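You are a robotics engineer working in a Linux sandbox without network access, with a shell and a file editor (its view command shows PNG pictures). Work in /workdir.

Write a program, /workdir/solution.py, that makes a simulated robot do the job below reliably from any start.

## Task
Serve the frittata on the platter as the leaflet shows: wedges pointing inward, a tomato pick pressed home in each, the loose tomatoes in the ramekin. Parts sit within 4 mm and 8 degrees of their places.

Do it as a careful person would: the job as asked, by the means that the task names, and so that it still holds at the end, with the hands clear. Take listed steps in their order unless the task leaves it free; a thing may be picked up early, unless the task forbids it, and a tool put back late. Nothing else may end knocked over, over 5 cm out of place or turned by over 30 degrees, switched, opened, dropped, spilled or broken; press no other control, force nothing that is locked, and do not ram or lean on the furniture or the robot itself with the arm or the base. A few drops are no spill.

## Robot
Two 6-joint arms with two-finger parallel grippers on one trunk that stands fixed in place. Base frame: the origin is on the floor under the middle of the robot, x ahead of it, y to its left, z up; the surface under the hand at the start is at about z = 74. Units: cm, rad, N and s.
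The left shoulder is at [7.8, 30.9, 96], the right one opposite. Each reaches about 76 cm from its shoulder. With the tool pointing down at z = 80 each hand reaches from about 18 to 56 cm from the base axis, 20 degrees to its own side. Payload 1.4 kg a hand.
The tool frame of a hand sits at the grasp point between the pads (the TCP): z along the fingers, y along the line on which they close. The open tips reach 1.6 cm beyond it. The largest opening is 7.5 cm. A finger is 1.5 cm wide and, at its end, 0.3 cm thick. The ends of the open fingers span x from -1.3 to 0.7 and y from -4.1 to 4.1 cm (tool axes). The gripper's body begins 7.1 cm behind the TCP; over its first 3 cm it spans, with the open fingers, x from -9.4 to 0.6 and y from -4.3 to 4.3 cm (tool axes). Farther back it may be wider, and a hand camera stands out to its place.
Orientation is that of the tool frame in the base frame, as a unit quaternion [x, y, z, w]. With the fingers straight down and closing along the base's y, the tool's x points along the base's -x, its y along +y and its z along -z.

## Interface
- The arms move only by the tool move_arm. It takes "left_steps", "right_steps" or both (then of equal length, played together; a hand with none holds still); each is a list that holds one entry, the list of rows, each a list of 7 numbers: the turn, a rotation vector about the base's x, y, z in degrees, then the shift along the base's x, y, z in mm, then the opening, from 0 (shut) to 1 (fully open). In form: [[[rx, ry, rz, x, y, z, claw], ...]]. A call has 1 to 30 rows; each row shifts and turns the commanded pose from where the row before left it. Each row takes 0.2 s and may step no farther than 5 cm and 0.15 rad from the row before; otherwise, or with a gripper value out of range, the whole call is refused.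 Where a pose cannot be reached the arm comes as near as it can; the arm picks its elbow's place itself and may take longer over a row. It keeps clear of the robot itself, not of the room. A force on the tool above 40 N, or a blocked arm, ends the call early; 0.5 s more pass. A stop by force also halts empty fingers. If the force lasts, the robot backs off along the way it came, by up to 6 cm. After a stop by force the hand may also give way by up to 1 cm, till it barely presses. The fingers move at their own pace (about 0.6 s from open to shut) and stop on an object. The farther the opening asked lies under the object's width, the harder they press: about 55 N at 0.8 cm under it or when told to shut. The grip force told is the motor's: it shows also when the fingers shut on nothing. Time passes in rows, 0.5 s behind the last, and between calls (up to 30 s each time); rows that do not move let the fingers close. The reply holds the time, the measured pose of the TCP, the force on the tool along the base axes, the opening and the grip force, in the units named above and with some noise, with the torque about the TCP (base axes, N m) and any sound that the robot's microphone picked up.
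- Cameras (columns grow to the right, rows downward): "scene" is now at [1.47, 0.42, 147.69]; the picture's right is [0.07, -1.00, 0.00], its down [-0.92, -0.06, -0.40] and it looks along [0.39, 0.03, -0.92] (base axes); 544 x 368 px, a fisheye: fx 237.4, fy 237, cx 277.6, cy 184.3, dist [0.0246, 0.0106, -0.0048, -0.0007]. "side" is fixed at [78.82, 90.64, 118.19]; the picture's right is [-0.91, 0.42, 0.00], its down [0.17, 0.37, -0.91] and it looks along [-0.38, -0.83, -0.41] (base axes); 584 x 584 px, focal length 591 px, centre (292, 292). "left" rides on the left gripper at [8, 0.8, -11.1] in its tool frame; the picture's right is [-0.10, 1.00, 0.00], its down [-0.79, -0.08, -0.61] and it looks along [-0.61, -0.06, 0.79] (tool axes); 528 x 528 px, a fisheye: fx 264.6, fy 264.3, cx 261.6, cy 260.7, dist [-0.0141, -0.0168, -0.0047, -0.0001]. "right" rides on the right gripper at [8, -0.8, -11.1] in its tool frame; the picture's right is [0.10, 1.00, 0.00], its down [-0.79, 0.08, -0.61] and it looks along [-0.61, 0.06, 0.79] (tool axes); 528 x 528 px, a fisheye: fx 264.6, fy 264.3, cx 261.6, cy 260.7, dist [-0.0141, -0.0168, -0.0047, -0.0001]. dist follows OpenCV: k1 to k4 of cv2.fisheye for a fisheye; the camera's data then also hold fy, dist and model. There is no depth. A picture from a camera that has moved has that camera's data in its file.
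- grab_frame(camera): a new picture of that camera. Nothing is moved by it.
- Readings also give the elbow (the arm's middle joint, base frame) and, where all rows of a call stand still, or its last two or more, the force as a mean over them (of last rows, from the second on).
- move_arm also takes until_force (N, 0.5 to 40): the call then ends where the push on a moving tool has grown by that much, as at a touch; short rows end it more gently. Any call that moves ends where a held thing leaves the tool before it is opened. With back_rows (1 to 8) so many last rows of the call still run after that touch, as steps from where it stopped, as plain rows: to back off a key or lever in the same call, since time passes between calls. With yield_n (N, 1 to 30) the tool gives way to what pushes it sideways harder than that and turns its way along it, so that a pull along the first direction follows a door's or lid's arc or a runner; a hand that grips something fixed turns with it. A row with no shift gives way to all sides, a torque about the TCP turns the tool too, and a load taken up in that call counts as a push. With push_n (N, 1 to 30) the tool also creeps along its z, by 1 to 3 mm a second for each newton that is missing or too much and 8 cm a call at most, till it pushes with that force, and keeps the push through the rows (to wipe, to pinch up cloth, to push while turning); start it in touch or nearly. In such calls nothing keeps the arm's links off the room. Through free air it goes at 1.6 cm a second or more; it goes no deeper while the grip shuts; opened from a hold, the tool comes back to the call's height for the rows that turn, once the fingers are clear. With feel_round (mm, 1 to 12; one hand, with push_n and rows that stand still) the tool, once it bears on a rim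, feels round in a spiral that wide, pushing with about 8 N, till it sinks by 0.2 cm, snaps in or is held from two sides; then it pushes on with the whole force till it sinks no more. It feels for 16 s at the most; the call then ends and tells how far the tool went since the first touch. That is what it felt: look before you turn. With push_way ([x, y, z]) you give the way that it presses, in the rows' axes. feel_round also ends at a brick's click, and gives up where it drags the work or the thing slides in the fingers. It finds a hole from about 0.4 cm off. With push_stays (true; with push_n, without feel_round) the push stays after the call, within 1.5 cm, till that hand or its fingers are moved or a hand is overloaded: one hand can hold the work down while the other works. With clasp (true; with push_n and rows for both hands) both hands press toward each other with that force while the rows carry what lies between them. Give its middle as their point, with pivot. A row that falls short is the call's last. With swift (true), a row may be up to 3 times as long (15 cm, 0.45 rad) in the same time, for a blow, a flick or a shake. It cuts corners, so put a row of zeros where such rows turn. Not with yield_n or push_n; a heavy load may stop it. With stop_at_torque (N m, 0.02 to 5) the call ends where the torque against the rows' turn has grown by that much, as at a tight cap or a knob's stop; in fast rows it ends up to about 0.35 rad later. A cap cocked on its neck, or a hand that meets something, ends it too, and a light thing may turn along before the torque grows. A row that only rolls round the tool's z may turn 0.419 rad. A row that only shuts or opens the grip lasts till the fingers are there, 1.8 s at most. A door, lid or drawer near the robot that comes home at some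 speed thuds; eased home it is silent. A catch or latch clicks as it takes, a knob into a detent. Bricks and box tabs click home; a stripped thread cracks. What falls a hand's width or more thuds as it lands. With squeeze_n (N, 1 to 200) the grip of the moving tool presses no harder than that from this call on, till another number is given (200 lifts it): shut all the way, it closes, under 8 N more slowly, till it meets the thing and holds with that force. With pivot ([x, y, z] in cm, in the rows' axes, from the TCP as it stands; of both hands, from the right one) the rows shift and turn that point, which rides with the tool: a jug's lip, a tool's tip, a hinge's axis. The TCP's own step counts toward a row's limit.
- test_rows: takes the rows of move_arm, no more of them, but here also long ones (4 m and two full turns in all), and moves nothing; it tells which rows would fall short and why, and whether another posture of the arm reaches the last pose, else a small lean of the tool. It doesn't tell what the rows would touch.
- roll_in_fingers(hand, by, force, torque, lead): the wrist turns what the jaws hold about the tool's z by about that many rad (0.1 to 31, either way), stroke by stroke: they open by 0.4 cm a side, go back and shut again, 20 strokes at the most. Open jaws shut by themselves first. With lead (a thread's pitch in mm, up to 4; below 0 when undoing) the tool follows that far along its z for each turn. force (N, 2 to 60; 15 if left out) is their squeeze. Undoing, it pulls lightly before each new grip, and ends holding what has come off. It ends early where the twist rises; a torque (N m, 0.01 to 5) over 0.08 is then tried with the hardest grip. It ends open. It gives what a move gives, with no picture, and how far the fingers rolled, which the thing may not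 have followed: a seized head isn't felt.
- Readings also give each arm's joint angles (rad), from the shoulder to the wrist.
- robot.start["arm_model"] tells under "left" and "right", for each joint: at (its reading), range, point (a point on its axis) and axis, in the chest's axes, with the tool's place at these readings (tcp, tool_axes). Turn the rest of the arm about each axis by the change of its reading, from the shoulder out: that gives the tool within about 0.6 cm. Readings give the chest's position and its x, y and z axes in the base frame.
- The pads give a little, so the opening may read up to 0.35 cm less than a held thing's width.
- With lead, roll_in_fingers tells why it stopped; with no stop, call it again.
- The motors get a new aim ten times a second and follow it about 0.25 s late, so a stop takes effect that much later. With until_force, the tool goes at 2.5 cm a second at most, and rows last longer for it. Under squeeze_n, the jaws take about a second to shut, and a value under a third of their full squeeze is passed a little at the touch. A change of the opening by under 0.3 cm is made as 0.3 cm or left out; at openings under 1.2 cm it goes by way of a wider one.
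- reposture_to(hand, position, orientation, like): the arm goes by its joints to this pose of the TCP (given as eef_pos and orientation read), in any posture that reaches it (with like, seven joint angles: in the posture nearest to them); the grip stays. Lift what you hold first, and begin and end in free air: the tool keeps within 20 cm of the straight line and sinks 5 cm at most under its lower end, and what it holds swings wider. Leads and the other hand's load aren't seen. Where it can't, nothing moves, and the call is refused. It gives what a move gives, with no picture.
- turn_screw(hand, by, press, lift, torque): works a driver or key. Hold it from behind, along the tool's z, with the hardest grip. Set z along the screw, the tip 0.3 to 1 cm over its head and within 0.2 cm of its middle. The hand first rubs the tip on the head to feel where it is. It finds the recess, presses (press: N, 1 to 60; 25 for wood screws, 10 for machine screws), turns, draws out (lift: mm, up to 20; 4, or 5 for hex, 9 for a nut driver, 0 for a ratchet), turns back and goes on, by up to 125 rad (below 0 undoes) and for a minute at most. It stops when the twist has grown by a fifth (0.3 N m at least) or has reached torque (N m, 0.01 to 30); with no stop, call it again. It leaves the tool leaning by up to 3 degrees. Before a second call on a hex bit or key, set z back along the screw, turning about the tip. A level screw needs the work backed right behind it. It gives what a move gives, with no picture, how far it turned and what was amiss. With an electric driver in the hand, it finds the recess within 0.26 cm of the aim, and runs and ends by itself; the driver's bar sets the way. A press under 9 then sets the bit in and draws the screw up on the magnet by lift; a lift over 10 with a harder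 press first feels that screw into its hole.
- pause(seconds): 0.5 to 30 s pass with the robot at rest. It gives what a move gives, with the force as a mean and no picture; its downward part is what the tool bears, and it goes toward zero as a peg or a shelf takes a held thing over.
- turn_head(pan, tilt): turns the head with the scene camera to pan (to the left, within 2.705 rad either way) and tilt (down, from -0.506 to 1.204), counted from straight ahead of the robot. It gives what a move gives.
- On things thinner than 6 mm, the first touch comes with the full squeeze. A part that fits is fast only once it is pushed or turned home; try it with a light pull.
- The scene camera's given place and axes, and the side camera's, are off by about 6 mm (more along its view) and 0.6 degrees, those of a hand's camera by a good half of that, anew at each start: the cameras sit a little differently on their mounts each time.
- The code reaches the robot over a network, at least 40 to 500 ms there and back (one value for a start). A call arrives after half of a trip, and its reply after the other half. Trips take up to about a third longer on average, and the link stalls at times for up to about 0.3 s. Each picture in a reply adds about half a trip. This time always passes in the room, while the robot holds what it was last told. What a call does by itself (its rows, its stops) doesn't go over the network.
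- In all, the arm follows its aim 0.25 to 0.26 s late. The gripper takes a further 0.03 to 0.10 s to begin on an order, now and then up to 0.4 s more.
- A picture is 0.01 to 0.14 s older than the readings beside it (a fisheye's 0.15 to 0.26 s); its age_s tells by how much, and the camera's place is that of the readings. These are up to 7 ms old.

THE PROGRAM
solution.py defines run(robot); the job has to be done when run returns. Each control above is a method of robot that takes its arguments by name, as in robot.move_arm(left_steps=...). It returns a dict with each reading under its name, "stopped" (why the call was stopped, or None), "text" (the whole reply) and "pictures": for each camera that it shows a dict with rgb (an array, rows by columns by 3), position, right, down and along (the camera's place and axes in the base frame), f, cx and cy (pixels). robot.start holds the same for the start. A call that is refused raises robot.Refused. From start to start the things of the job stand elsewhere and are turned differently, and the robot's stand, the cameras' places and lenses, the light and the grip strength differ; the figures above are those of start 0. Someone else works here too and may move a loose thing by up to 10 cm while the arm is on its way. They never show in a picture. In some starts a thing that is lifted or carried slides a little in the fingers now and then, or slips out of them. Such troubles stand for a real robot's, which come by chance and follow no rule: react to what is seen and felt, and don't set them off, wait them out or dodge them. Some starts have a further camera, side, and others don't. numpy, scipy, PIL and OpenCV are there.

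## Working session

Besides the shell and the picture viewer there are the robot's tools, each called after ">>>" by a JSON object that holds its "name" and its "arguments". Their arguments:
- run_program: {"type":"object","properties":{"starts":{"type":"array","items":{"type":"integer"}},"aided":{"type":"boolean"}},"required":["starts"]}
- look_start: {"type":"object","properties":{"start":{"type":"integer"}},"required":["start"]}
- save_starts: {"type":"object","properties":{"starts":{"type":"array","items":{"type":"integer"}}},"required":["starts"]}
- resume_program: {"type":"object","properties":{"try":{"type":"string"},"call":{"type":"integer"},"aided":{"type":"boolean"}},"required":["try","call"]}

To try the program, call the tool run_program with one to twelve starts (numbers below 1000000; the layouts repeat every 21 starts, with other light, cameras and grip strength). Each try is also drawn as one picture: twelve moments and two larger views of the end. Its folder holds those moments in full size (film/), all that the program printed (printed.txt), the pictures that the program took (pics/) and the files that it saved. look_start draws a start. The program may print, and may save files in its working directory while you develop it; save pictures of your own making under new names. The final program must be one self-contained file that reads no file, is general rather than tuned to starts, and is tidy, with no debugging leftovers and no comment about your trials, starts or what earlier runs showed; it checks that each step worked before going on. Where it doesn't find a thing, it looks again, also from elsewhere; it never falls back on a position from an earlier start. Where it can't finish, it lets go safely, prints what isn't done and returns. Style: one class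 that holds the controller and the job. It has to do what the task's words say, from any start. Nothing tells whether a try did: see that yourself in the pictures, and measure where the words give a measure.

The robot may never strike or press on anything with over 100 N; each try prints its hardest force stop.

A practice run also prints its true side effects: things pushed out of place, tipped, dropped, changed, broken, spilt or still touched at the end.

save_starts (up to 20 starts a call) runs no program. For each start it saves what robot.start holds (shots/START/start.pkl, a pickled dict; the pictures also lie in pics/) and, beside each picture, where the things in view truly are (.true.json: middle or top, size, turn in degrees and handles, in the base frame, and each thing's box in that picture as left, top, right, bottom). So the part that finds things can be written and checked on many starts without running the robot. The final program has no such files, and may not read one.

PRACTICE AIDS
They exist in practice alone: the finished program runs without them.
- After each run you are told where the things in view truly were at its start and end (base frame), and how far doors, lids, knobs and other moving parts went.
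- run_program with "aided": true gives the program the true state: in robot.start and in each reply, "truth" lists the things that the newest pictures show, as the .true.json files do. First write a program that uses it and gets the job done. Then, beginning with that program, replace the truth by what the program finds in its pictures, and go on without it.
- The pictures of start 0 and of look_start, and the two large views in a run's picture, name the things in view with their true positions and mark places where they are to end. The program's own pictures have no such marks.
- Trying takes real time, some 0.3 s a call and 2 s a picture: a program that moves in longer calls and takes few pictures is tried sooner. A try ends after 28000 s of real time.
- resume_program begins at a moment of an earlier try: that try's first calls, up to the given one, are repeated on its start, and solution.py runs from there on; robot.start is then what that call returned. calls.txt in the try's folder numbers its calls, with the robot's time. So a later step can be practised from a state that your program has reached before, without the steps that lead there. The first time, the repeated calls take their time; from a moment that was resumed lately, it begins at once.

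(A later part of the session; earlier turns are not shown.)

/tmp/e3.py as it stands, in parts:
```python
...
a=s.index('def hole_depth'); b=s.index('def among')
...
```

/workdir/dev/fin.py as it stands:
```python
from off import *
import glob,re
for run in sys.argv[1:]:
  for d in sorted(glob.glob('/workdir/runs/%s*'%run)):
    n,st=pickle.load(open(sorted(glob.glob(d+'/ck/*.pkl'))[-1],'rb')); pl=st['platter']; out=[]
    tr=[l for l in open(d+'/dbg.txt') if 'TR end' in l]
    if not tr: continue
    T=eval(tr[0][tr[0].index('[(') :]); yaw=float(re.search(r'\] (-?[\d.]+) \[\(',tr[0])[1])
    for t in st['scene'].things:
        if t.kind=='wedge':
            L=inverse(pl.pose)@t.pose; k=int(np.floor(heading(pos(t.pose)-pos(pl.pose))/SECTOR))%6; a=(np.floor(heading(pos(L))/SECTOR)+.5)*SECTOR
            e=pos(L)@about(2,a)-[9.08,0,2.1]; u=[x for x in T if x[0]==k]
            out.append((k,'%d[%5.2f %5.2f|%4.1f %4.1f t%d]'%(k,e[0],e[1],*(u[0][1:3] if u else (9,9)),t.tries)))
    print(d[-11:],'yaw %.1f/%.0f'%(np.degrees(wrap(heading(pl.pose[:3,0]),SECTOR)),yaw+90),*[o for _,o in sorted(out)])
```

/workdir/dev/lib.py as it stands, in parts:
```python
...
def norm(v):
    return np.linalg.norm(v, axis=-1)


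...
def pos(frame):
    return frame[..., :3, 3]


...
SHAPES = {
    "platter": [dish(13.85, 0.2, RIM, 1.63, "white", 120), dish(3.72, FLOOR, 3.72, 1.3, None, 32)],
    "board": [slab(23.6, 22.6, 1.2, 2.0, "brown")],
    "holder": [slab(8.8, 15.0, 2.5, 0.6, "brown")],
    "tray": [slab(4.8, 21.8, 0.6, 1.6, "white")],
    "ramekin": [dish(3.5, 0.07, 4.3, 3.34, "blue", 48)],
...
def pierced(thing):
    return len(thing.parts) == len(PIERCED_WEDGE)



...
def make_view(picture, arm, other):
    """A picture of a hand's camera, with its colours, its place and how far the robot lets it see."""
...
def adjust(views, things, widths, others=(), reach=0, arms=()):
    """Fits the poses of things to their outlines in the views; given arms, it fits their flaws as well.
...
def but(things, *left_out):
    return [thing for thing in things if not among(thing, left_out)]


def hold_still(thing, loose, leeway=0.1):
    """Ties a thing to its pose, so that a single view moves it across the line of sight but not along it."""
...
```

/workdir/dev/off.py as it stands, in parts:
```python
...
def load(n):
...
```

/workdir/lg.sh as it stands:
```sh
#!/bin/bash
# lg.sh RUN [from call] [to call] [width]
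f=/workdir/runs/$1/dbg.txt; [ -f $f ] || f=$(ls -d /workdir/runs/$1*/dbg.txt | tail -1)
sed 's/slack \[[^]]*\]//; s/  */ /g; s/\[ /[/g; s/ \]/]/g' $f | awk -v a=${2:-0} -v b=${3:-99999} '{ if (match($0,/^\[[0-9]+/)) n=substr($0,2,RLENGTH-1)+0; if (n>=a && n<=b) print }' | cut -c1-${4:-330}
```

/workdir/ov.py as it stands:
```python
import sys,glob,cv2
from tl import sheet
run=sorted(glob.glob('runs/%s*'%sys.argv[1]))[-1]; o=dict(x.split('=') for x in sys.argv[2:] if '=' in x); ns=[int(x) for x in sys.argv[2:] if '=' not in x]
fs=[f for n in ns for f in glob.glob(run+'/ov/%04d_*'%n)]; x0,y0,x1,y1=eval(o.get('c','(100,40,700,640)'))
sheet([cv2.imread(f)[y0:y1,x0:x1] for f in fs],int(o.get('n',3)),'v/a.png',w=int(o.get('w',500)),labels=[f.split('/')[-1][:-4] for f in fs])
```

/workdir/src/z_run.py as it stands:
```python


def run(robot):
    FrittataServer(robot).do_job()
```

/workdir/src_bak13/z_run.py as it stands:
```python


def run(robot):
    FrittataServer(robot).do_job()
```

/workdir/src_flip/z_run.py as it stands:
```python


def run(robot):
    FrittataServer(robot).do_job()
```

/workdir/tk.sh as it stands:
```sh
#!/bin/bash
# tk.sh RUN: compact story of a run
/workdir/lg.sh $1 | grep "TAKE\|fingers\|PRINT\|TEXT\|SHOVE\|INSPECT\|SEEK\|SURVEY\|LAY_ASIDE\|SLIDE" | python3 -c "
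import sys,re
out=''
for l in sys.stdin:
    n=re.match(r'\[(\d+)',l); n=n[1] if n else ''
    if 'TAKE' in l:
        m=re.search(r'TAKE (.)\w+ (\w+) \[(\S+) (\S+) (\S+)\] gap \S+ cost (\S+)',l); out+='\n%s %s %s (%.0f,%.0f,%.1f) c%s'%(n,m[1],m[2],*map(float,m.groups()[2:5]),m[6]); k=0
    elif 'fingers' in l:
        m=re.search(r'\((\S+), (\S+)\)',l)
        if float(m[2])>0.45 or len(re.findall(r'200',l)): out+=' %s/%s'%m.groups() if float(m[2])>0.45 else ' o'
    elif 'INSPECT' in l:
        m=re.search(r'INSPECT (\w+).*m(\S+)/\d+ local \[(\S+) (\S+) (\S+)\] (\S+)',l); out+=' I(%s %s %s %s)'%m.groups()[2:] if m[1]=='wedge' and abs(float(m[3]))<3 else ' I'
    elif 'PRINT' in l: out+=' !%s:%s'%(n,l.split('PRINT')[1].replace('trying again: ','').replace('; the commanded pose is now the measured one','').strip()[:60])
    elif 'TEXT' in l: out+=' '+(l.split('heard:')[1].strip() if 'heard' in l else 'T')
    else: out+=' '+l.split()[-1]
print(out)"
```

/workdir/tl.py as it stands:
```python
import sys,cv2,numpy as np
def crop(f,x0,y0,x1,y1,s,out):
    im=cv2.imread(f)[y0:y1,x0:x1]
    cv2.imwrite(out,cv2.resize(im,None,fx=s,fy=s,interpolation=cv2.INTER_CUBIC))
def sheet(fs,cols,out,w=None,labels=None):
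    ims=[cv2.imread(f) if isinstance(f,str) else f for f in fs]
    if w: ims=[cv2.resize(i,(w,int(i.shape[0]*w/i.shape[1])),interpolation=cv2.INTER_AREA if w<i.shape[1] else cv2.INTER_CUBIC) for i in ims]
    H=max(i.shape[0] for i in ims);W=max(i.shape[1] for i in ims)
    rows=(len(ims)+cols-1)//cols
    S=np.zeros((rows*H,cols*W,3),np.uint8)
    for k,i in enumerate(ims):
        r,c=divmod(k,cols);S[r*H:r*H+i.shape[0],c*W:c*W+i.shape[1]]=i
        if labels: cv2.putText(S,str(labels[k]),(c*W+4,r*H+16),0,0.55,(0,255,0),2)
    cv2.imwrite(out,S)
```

```bash
cd /workdir; cp -r src src_bak14; cd dev; python fin.py 073; cd ..; ./tk.sh 073_start20
```

```text
73_start100 yaw 0.1/0 0[-0.01  0.03|-0.0  0.1 t1] 1[ 0.01  0.03| 0.0  0.1 t0] 2[ 0.04 -0.07| 0.1 -0.0 t0] 3[ 0.00  0.12|-0.0  0.1 t1] 4[ 0.00 -0.07| 0.0 -0.1 t0] 5[ 0.00  0.08|-0.0  0.1 t0]
073_start20 yaw -0.1/0 0[-0.03 -0.02|-0.1 -0.0 t2] 1[ 0.03  0.05| 0.0  0.0 t0] 2[ 0.01  0.18| 0.1  0.1 t3] 3[-0.08 -0.05|-0.0 -0.1 t1] 4[ 0.17  0.05| 0.0  0.0 t2] 5[-0.14 -0.16|-0.2 -0.2 t2]
073_start22 yaw 1.6/1 0[ 0.12  0.01|-0.1  0.2 t1] 1[-0.23 -0.04|-0.2  0.1 t4] 2[ 0.12  0.09| 0.2  0.1 t1] 3[ 0.02 -0.11| 0.1 -0.1 t1] 4[-0.01  0.00|-0.1  0.0 t1] 5[ 0.08 -0.10|-0.0 -0.0 t2]
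073_start31 yaw -1.6/-1 0[ 0.12 -0.06| 0.1  0.1 t0] 1[ 0.01 -0.14| 0.0 -0.0 t0] 2[-0.27 -0.05|-0.1 -0.1 t2] 3[-0.13  0.12|-0.1 -0.1 t1] 4[ 0.15  0.20| 0.1  0.1 t0] 5[ 0.03  0.11|-0.1  0.2 t0]
073_start32 yaw -0.5/0 0[-0.02  0.19|-0.0  0.1 t0] 1[ 0.09  0.12| 0.0  0.1 t1] 2[ 0.08  0.10| 0.1  0.1 t0] 3[ 0.19  0.03| 0.1 -0.0 t0] 4[ 0.07  0.01| 0.0 -0.1 t2] 5[-0.07  0.15|-0.0  0.1 t1]
073_start33 yaw -2.7/-2 0[ 0.08 -0.12| 0.0 -0.1 t1] 1[-0.04  0.12| 0.0  0.1 t0] 2[-0.16  0.15|-0.1  0.1 t3] 3[ 0.04  0.17| 0.1  0.1 t0] 4[-0.11  0.08|-0.1  0.0 t0] 5[ 0.12 -0.11| 0.0 -0.2 t0]
073_start35 yaw 4.3/4 0[ 0.11 -0.10|-0.0  0.0 t0] 1[ 0.06  0.01|-0.0  0.2 t0] 2[-0.09 -0.09| 0.0 -0.0 t3] 3[-0.06  0.19| 0.0  0.1 t0] 4[-0.05 -0.04|-0.1 -0.1 t1] 5[ 0.00 -0.06|-0.0 -0.0 t0]
073_start47 yaw -2.5/-2 0[-0.06 -0.10|-0.2  0.0 t0] 1[-0.13 -0.06|-0.1  0.1 t0] 2[ 0.05 -0.01| 0.3 -0.1 t2] 3[-0.01  0.13| 0.1 -0.1 t0] 4[-0.04  0.01|-0.2 -0.3 t1] 5[ 0.19 -0.13|-0.0 -0.1 t0]
 SURVEY
48 r pick (41,13,75.2) c2.5 0.0/42.6 2.34/2.1 LAY_ASIDE
68 r pick (39,-0,75.2) c1.6 0.0/27.8 o 2.34/2.3 LAY_ASIDE SLIDE_PLATTER 0.57/27.8
109 r ramekin (77,-17,73.9) c2.3 I
113 r ramekin (77,-17,74.0) c2.3 0.0/37.7 0.49/5.0 0.44/22.4 I
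143 r tomato (50,-32,75.9) c0.1 0.0/38.6 2.34/2.1
164 r tomato (38,-38,75.2) c0.0 0.0/38.3 2.34/1.8
184 r tomato (53,-39,75.2) c0.2 I
188 r tomato (53,-39,75.2) c0.2 0.0/38.8 2.34/2.4
210 r tomato (65,-35,75.2) c0.1 I
214 r tomato (65,-35,75.2) c0.1 0.0/38.4 2.34/2.6
236 l wedge (44,29,76.1) c1.1 4.97/5.7 4.88/11.1 I(-0.09 0.02 -0.01 -1)
260 l wedge (56,29,76.5) c0.8 4.94/7.4 4.86/12.2 I(0.25 0.03 -0. -0)
287 l wedge (45,38,76.0) c0.7 4.98/5.7 4.88/11.1 I(0.02 -0.08 -0.02 -0)
314 l wedge (55,45,76.5) c1.0 4.99/5.9 4.89/11.4 I(0.17 0.38 -0.01 0)
343 l wedge (35,-0,76.1) c2.0 4.97/7.4 4.89/12.7 I(-0.09 -0.15 0.01 -1)
366 l wedge (66,37,76.5) c5.3 3.19/7.7 3.11/12.1 !379:the wedge cannot be set down as it is held LAY_ASIDE
391 l wedge (39,45,75.3) c0.2 4.95/7.0 4.88/12.2 I(-0.19 0.39 -0.01 1)
414 l wedge (43,14,76.1) c1.7 4.99/6.1 4.9/11.3 I(-0.11 0.02 -0.01 0)
437 l wedge (66,50,75.7) c10.7 I
442 l wedge (66,50,75.8) c9.5 3.41/3.5 3.12/10.5 LAY_ASIDE SEEK
472 l wedge (40,45,75.3) c1.7 5.01/4.8 4.89/10.3 I(0.09 -0.07 0.01 -1)
497 l wedge (51,0,76.1) c2.9 4.97/6.9 4.88/12.3 I(0.3 0. -0.01 0)
518 r wedge (43,-5,76.0) c2.2 5.02/4.5 4.9/10.1 I(-0.02 -0.13 -0.01 -0)
542 l wedge (52,0,76.1) c5.5 3.83/4.1 3.74/11.0 I(-0.21 -0.15 0. -0)
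566 r pick (41,-29,75.2) c0.1 0.0/42.3 2.34/2.2 2.17/20.7 snap T I(-0.38 -0.07 -0.03 1)
625 l wedge (51,9,76.1) c1.1 5.01/3.9 4.89/10.4 I(0.06 0.21 -0.01 -1)
653 l wedge (51,10,76.1) c3.0 4.98/5.2 4.88/10.4 I(-0.05 -0. -0.01 0)
674 r pick (35,-18,75.2) c1.6 0.0/41.7 2.34/2.3 2.15/20.2 snap I(0.01 -0.03 -0. -0)
724 r pick (47,-38,75.2) c1.7 0.0/42.2 2.34/2.5 2.17/20.0 !794:the pick missed the hole LAY_ASIDE SEEK
810 l wedge (52,2,76.1) c7.1 3.85/3.1 3.73/10.0 I(-0.12 0.42 -0.01 -0)
833 l wedge (51,1,76.1) c8.0 5.02/3.7 4.9/9.6 I(-0.04 -0.24 -0.01 1)
853 r pick (38,-24,75.2) c1.6 0.0/42.4 2.34/2.3 2.17/20.2 snap I(-0.17 -0.1 -0.02 -1)
903 r pick (53,-14,75.2) c5.5 0.0/42.5 !917:the grip on the pick failed SEEK
924 r pick (59,-37,75.2) c1.7 0.0/41.8 2.34/2.5 LAY_ASIDE
945 r pick (37,-20,75.2) c0.1 0.0/28.0 2.34/2.7 2.17/20.1 snap I(0.19 0.21 -0. -1)
996 l wedge (35,9,76.1) c2.3 5.11/2.9 4.97/8.8 I(0.18 -0.28 -0. 0)
1019 l wedge (51,0,76.1) c2.5 3.71/7.4 3.64/12.8 I(0.31 0.05 -0.04 -0)
1042 r wedge (35,10,76.1) c2.0 4.97/8.4 4.89/12.5 I(0.21 0.42 -0. -0)
1066 l wedge (51,0,76.1) c4.0 3.82/5.0 3.72/10.3 I(-0.13 -0.02 -0.04 -0)
1094 r wedge (35,9,76.1) c3.6 4.95/6.8 4.88/12.2 I(0.05 0.13 -0. 0)
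1118 l pick (26,-8,75.2) c2.3 0.0/41.1 I !1130:the pick has shifted
1130 l pick (26,-8,75.2) c3.1 0.0/42.7 T 2.38/0.8 2.0/8.2 LAY_ASIDE
1158 r pick (33,-16,75.2) c1.6 0.0/42.8 2.11/1.0 2.05/2.0 1.89/21.1 snap I(0.38 -0.17 0.08 1)
1220 l wedge (43,-5,76.2) c2.5 3.9/8.1 3.83/13.2 I(-0.24 -0.08 -0.01 -2)
1245 l wedge (43,-4,76.1) c2.9 5.01/3.7 4.89/10.1 I(0.04 0.08 -0.01 0)
1268 r pick (53,-14,75.2) c6.4 I
1273 r pick (53,-14,75.2) c6.8 0.0/42.1 2.24/6.4 2.17/17.9 2.24/6.6 2.16/18.3 snap I(0.22 0.03 -0.01 1)
1339 l wedge (35,0,76.1) c0.5 4.97/8.3 4.9/12.6 I(-0.11 -0.16 0. 0) I !1372:the frittata is served
```

```bash
cd /workdir; ./lg.sh 073_start20 1118 1156 260; ./lg.sh 073_start20 903 924 260;  ./lg.sh 073_start20 1268 1292 260; ls runs/073_start20/ov | awk -F_ '$1>1115 && $1<1160'
```

```text
[1118 2582s] INSPECT wedge d [0.07 -0.06 -0.13 -0.27 -0.14 -0.] m0.86/308 local [0.05 0.13 -0.] 0 platter [43.3 4.8 74.] -0.0 elev [72, 56]
[1118 2582s] STEP 41 {'ramekin': 1, 'tomato': 4, 'wedge': 5, 'pick': 0} 4 real 3620
[1118 2582s] TAKE left pick [26.04 -7.88 75.24] gap 4.3 cost 2.3 ybt [-145. -8. 30.] at [-0. -0. -0.6] 
[1118 2582s] PARK
[1124 2610s] fingers 0.00 (0.0, 41.1)
[1125 2611s] fingers 4.32 (4.36, 0.1)
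[1126 2611s] obs l | pick [24.58 -8.8 75.19] 111.6 d[-5.18 7.58 1.07 -1.45 -0.92 -0.04] m0.48/56 true [34.4, 10.4, 79.1] -71.0/0
[1130 2624s] INSPECT pick d [3.25 -7.91 -1.12 1.44 0.83 0.03] m0.95/132 local [-17.26 -12.78 1.22] -118 platter [43.3 4.8 74.] -0.0 elev [74, 68]
[1130 2624s] PRINT trying again: the pick has shifted
[1130 2624s] STEP 42 {'ramekin': 1, 'tomato': 4, 'wedge': 6, 'pick': 0} 4 real 3668
[1130 2624s] RECOVER
[1130 2624s] TAKE left pick [26.03 -7.97 75.22] gap 4.0 cost 3.1 ybt [-145. -8. 30.] at [-0.23 -0.09 0.24] I
[1135 2650s] fingers 0.00 (0.0, 42.7)
[1136 2651s] fingers 4.00 (4.0, 0.1)
[1137 2651s] obs l | pick [26.03 -7.97 75.22] 92.1 d[0. 0. 0. 0. 0. 0.] m0.40/55 true [34.4, 10.4, 79.1] -71.0/0
[1138 2654s] settle l 1 [-0.02 -0.03 0.07]
[1139 2657s] settle l 1 [0.01 -0.04 -0.13]
 TEXT 1140 stopped in row 1 (left hand): the held thing left the tool; the commanded pose is now the measured one
[1140 2659s] fingers 2.34 (2.38, 0.8)
[1141 2659s] fingers 2.88 (2.89, 0.0)
[1142 2660s] fingers 2.25 (2.29, 0.1)
[1143 2661s] fingers 2.79 (2.79, 0.0)
[1144 2667s] fingers 2.15 (2.18, 0.1)
[1145 2668s] fingers 2.68 (2.69, 0.0)
[1146 2669s] fingers 2.04 (2.0, 8.2)
[1147 2669s] obs l | pick [25.01 -8.85 75.19] 92.8 d[-3.24 -2.39 5.83 -1.02 -0.87 -0.03] m0.70/27 true [34.4, 10.4, 79.1] -71.0/0
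[1148 2672s] line lack [-0.12 0.04 0.02] [1.0, -0.2, -0.7]
[1148 2672s] LAY_ASIDE
[1148 2672s] SET_DOWN
[1148 2672s] release [33. -16. 75.25] -153.1 gap 3.8 cost 4.6
[1148 2672s] PARK
[1151 2680s] obs l | HELD [-0.67 0.02 1.95] at [32.95 -15.53 79.21] d[-0.04 0. -0.01 -0. -0.01 -0.] m0.85/27 b134 true [52.4, -0.1, 79.1] 85.0/0
[1151 2680s] release [33. -16. 75.25] -153.1 gap 3.8 cost 3.6
[1152 2683s] line lack [0.09 0.01 -0.07] [1.1, -1.7, 0.0]
[1154 2689s] settle l 2 [0.06 0. -0.14]
[1155 2691s] line lack [0.09 0.03 0.01] [0.4, 0.5, 0.2]
[1155 2691s] settle l 0 [0.09 0.03 0.01]
[1156 2692s] fingers 3.80 (3.8, 0.0)
[903 2075s] INSPECT wedge d [0.1 -0.01 -0.06 -0.22 0.03 -0.] m0.84/294 local [-0.17 -0.1 -0.02] -1 platter [43.38 4.84 74.] -0.0 elev [69, 60]
[903 2075s] STEP 33 {'ramekin': 1, 'tomato': 4, 'wedge': 5, 'pick': 0} 3 real 2977
[903 2075s] TAKE right pick [53.25 -14.24 75.22] gap 3.2 cost 5.5 ybt [37. -24. 7.] at [-0.19 0. -0.02] 
[907 2087s] fingers 0.00 (0.0, 42.5)
[908 2088s] fingers 3.20 (3.2, 0.1)
[909 2088s] obs r | pick [53.3 -14.25 75.19] -117.1 d[-1.99 -1.33 0.69 0.05 -0.01 -0.03] m0.93/60 true [52.4, 0.0, 79.1] 85.0/0
[910 2091s] settle r 1 [-0.04 0.03 -0.05]
[914 2101s] settle r 4 [-0.14 -0.23 -0.79]
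[916 2105s] fingers 3.20 (3.2, 0.0)
[917 2107s] PRINT trying again: the grip on the pick failed
[917 2107s] STEP 34 {'ramekin': 1, 'tomato': 4, 'wedge': 6, 'pick': 0} 3 real 3013
[917 2107s] RECOVER
[918 2108s] fingers 3.60 (3.6, 0.0)
[918 2108s] SEEK
[924 2123s] TAKE right pick [58.97 -37.01 75.19] gap 4.0 cost 1.7 ybt [-70. 0. 30.] at [-0.24 -0.03 0.23] 
[1268 2942s] INSPECT wedge d [-0.01 0.02 0.41 -0. -0.06 -0.01] m0.80/299 local [0.04 0.08 -0.01] 0 platter [43.18 4.78 74.] 0.6 elev [77, 56]
[1268 2942s] STEP 46 {'ramekin': 1, 'tomato': 4, 'wedge': 5, 'pick': 0} 5 real 4089
[1268 2942s] TAKE right pick [53.26 -14.09 75.19] gap 3.5 cost 6.4 ybt [39. 8. 51.] at [0. -0. -0.6] 
[1268 2942s] PARK
[1273 2963s] INSPECT pick d [1.68 3.11 0.01 -0.09 -0.09 -0.01] m0.94/141 local [9.78 -19.07 1.18] -55 platter [43.18 4.78 74.] 0.6 elev [86, 53]
[1273 2963s] STEP 47 {'ramekin': 1, 'tomato': 4, 'wedge': 6, 'pick': 0} 5 real 4111
[1273 2963s] TAKE right pick [53.17 -14.18 75.18] gap 3.2 cost 6.8 ybt [39. -16. 15.] at [-0.25 0.01 -0.03] I
[1276 2972s] fingers 0.00 (0.0, 42.1)
[1277 2973s] fingers 3.20 (3.2, 0.0)
[1278 2973s] obs r | pick [53.17 -14.18 75.18] -144.3 d[0. 0. 0. 0. 0. 0.] m0.95/57 true [52.4, -0.1, 79.1] 85.0/0
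[1279 2976s] settle r 1 [0.07 -0.05 -0.02]
[1283 2987s] settle r 4 [0.1 -0.05 -0.21]
[1284 2988s] fingers 2.34 (2.24, 6.4)
[1285 2988s] obs r | pick [53.07 -14.23 75.19] -158.6 d[0.38 3.22 -0.14 -0.09 -0.05 0.] m0.82/44 true [52.4, -0.1, 79.1] 85.0/0
[1286 2991s] line lack [0.15 0.09 0.21] [-2.0, -1.0, -1.6]
[1286 2991s] PIVOT
[1286 2991s] PARK
[1291 3004s] SIGHT [0.24 -0.07 1.19] b110->109 y0.19 at [44.01 -12.11 87.73] tilt 98 true [52.4, -0.1, 79.1] 85.0/0 hs [1.3 1.1 1.21 0.67 0.5 0.11]
1118_i0.jpg
1118_i1.jpg
1126_l.jpg
1130_i0.jpg
1130_i1.jpg
1137_l.jpg
1147_l.jpg
1151_l.jpg
1158_l.jpg
```

```bash
cd /workdir; python ov.py 073_start20 1126 1130 1137 1147; grep -n "^\[1126\|^\[1137\|^\[1147" runs/073_start20/dbg.txt | cut -c1-150
```

```text
778:[1126 2611s]   obs l slack [1.1  0.67 2.6  2.51 0.55 1.33] | pick [24.58 -8.8  75.19] 111.6 d[-5.18  7.58  1.07 -1.45 -0.92 -0.04] m0.48/56 true [
786:[1137 2651s]   obs l slack [0.66 1.08 2.27 1.85 0.27 1.03] | pick [26.03 -7.97 75.22] 92.1 d[0. 0. 0. 0. 0. 0.] m0.40/55 true [34.4, 10.4, 79.1] -
797:[1147 2669s]   obs l slack [ 2.95 -0.62  0.73  1.08  1.49  0.51] | pick [25.01 -8.85 75.19] 92.8 d[-3.24 -2.39  5.83 -1.02 -0.87 -0.03] m0.70/27 t
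```

View /workdir/v/a.png

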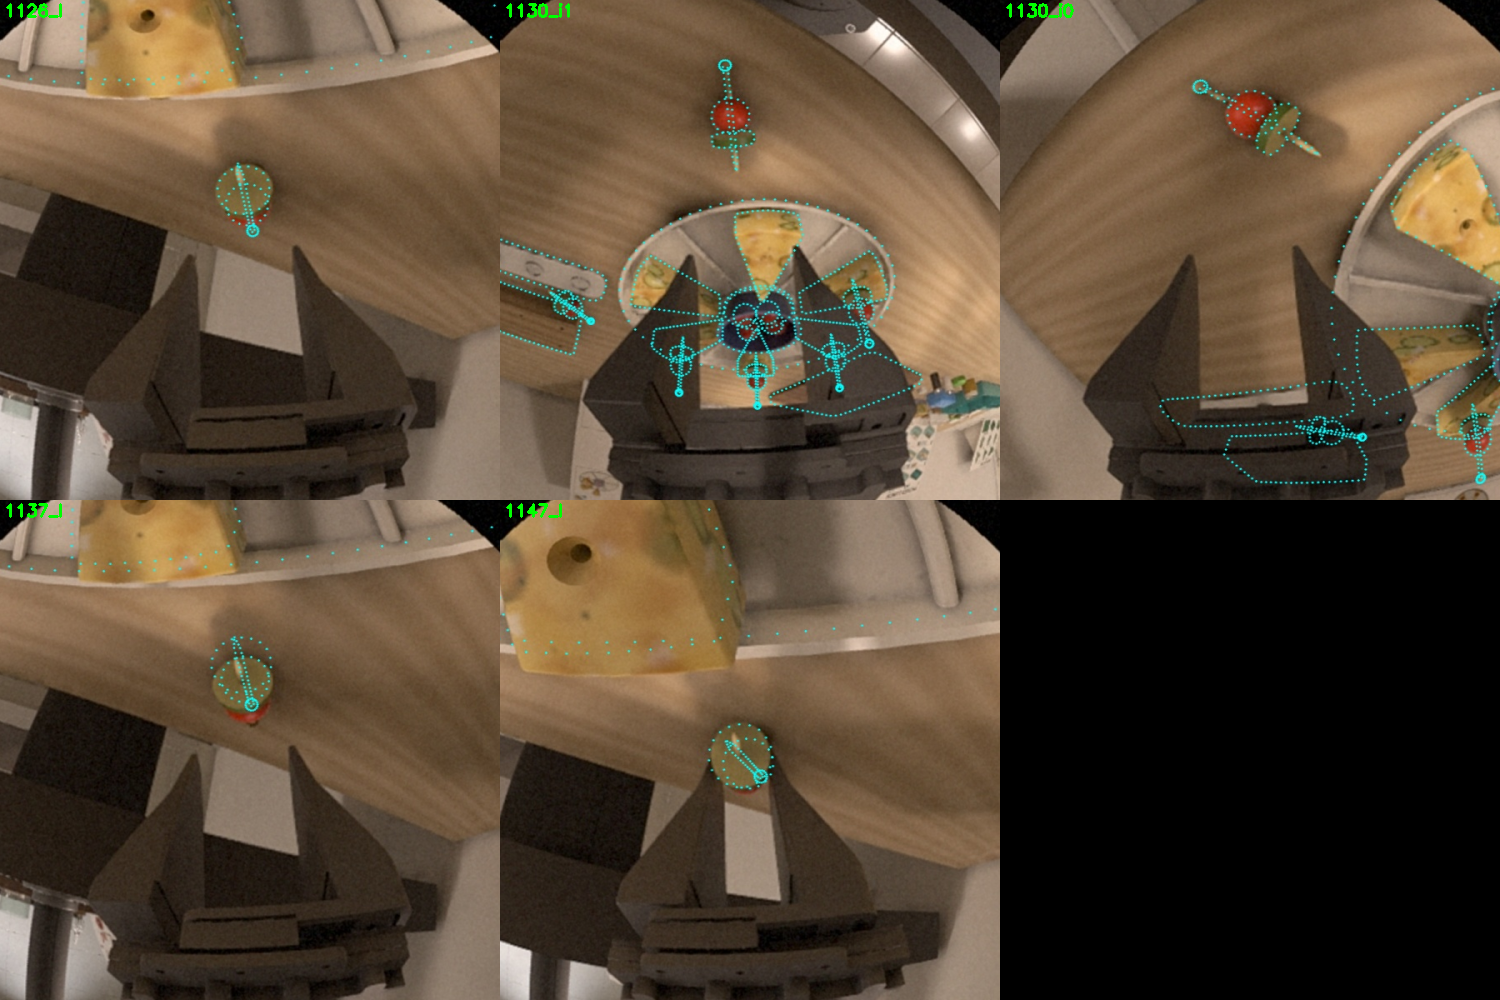

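```bash
cd /workdir/dev; cat > k24.py <<'EOF'
from off import *
import lib
def getobs(f):
    st,hand,pic,T=pickle.load(open(f,'rb'))
    arms=st['arms']; arm=[a for a in arms if a.name==hand][0]; other=[a for a in arms if a is not arm][0]
    for t in st['things']: t.parts=lib.PIERCED_WEDGE if pierced(t) else lib.SHAPES[t.kind]
    if arm.load: arm.load.parts=lib.PIERCED_WEDGE if pierced(arm.load) else lib.SHAPES[arm.load.kind]
    return st,arm,make_view(pic,arm,other),T
if __name__=='__main__':
  for n in (1126,1137,1147):
    st,arm,v,T=getobs('../runs/073_start20/obs/%04d.pkl'%n)
    print(n,'q',np.degrees(v.reading),'way',v.way,'loads',v.loads,'lim',np.degrees(arm.low),np.degrees(arm.high))
    near=[t for t in st['things'] if norm(pos(t.pose)-pos(v.tool))<14+1.5*t.parts[0].size]
    lib.JOINT_SLACK=0.02
    adjust([v],[hold_still(t,False,0.03) for t in near],(6,4,2,1.2),but(st['things'],*near),reach=30,arms=[arm])
    print(v.slack*1e3,[(t.kind,round(t.match,2),t.due) for t in near if t.due]); print(arm.flaws*1e3)
EOF
python k24.py
```

```text
1126 q [-54.92  48.04  61.98  75.4  -31.68 -84.79] way [-1.  1. -1. -1. -1. -1.] loads [ 0.    9.96  4.18 -0.12  0.23 -0.  ] lim [-173.    -88.    -11.77  -74.23  -88.   -118.  ] [148.   118.   161.23 101.77  88.   118.  ]
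[ -4.31   6.77  13.79 -14.54  36.97  10.47] [('platter', np.float64(0.95), 43), ('pick', np.float64(0.92), 53), ('wedge', np.float64(0.95), 56)]
[  -3.33   -5.42   -6.26   54.3    29.95 -100.11    0.      0.44   -0.19    4.94  -14.13    6.98   -1.53   -0.1     0.08   -0.24   -0.3    -0.34   -3.     -7.31   -1.94  104.04  242.    227.51
  743.68 -982.62 -655.16]
1137 q [-55.93  48.33  61.87  74.86 -31.72 -83.32] way [-1.  1.  1. -1. -1.  1.] loads [ 0.    9.99  4.18 -0.11  0.23 -0.  ] lim [-173.    -88.    -11.77  -74.23  -88.   -118.  ] [148.   118.   161.23 101.77  88.   118.  ]
[ -0.89   7.85  10.41 -13.43  35.21  13.15] [('platter', np.float64(1.0), 41), ('pick', np.float64(0.91), 54), ('wedge', np.float64(0.88), 50)]
[  -3.33   -5.42   -6.26   54.3    29.95 -100.11    0.      0.44   -0.19    4.94  -14.13    6.98   -1.53   -0.1     0.08   -0.24   -0.3    -0.34   -3.     -7.31   -1.94  104.04  242.    227.51
  743.69 -982.62 -655.16]
1147 q [-55.98  50.84  67.29  66.32 -31.76 -83.16] way [-1.  1.  1. -1. -1.  1.] loads [ 0.    9.96  3.94 -0.1   0.23 -0.  ] lim [-173.    -88.    -11.77  -74.23  -88.   -118.  ] [148.   118.   161.23 101.77  88.   118.  ]
[  6.47   0.78  16.88 -13.36  15.91   0.39] [('platter', np.float64(1.0), 29), ('pick', np.float64(0.62), 34), ('wedge', np.float64(0.87), 52)]
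[  -3.33   -5.42   -6.26   54.3    29.95 -100.11    0.      0.44   -0.19    4.94  -14.13    6.98   -1.53   -0.1     0.08   -0.24   -0.3    -0.34   -3.     -7.31   -1.94  104.04  242.    227.51
  743.69 -982.6  -655.16]
```

```bash
cd /workdir; ls; wc -l src/*.py; cat mk.sh; cat dev/cfg.json
```

```text
dev
lg.sh
mk.sh
mon.sh
mon.txt
ov.py
pics
rs.sh
runs
sh.py
shots
solution.py
src
src_bak1
src_bak10
src_bak11
src_bak12
src_bak13
src_bak14
src_bak2
src_bak3
src_bak4
src_bak5
src_bak6
src_bak7
src_bak8
src_bak9
src_flip
start0
sub.py
tk.sh
tl.py
v
   421 src/a_geometry.py
   267 src/b_views.py
   293 src/b_wfind.py
    90 src/c_room.py
   449 src/d_plan.py
   219 src/e_motion.py
   164 src/f_look.py
   244 src/g_handle.py
   214 src/h_job.py
     4 src/z_run.py
  2365 total
#!/bin/bash
# mk.sh [wrapper]: builds lib.py (no run) and solution.py
cd /workdir; cat src/[a-y]_*.py > dev/lib.py
if [ -n "$1" ]; then cat dev/lib.py dev/wrap_$1.py > solution.py; else cat dev/lib.py src/z_run.py > solution.py; fi
python -c "import ast;ast.parse(open('solution.py').read())"; wc -l solution.py
{"steps":70,"fails":8}
```

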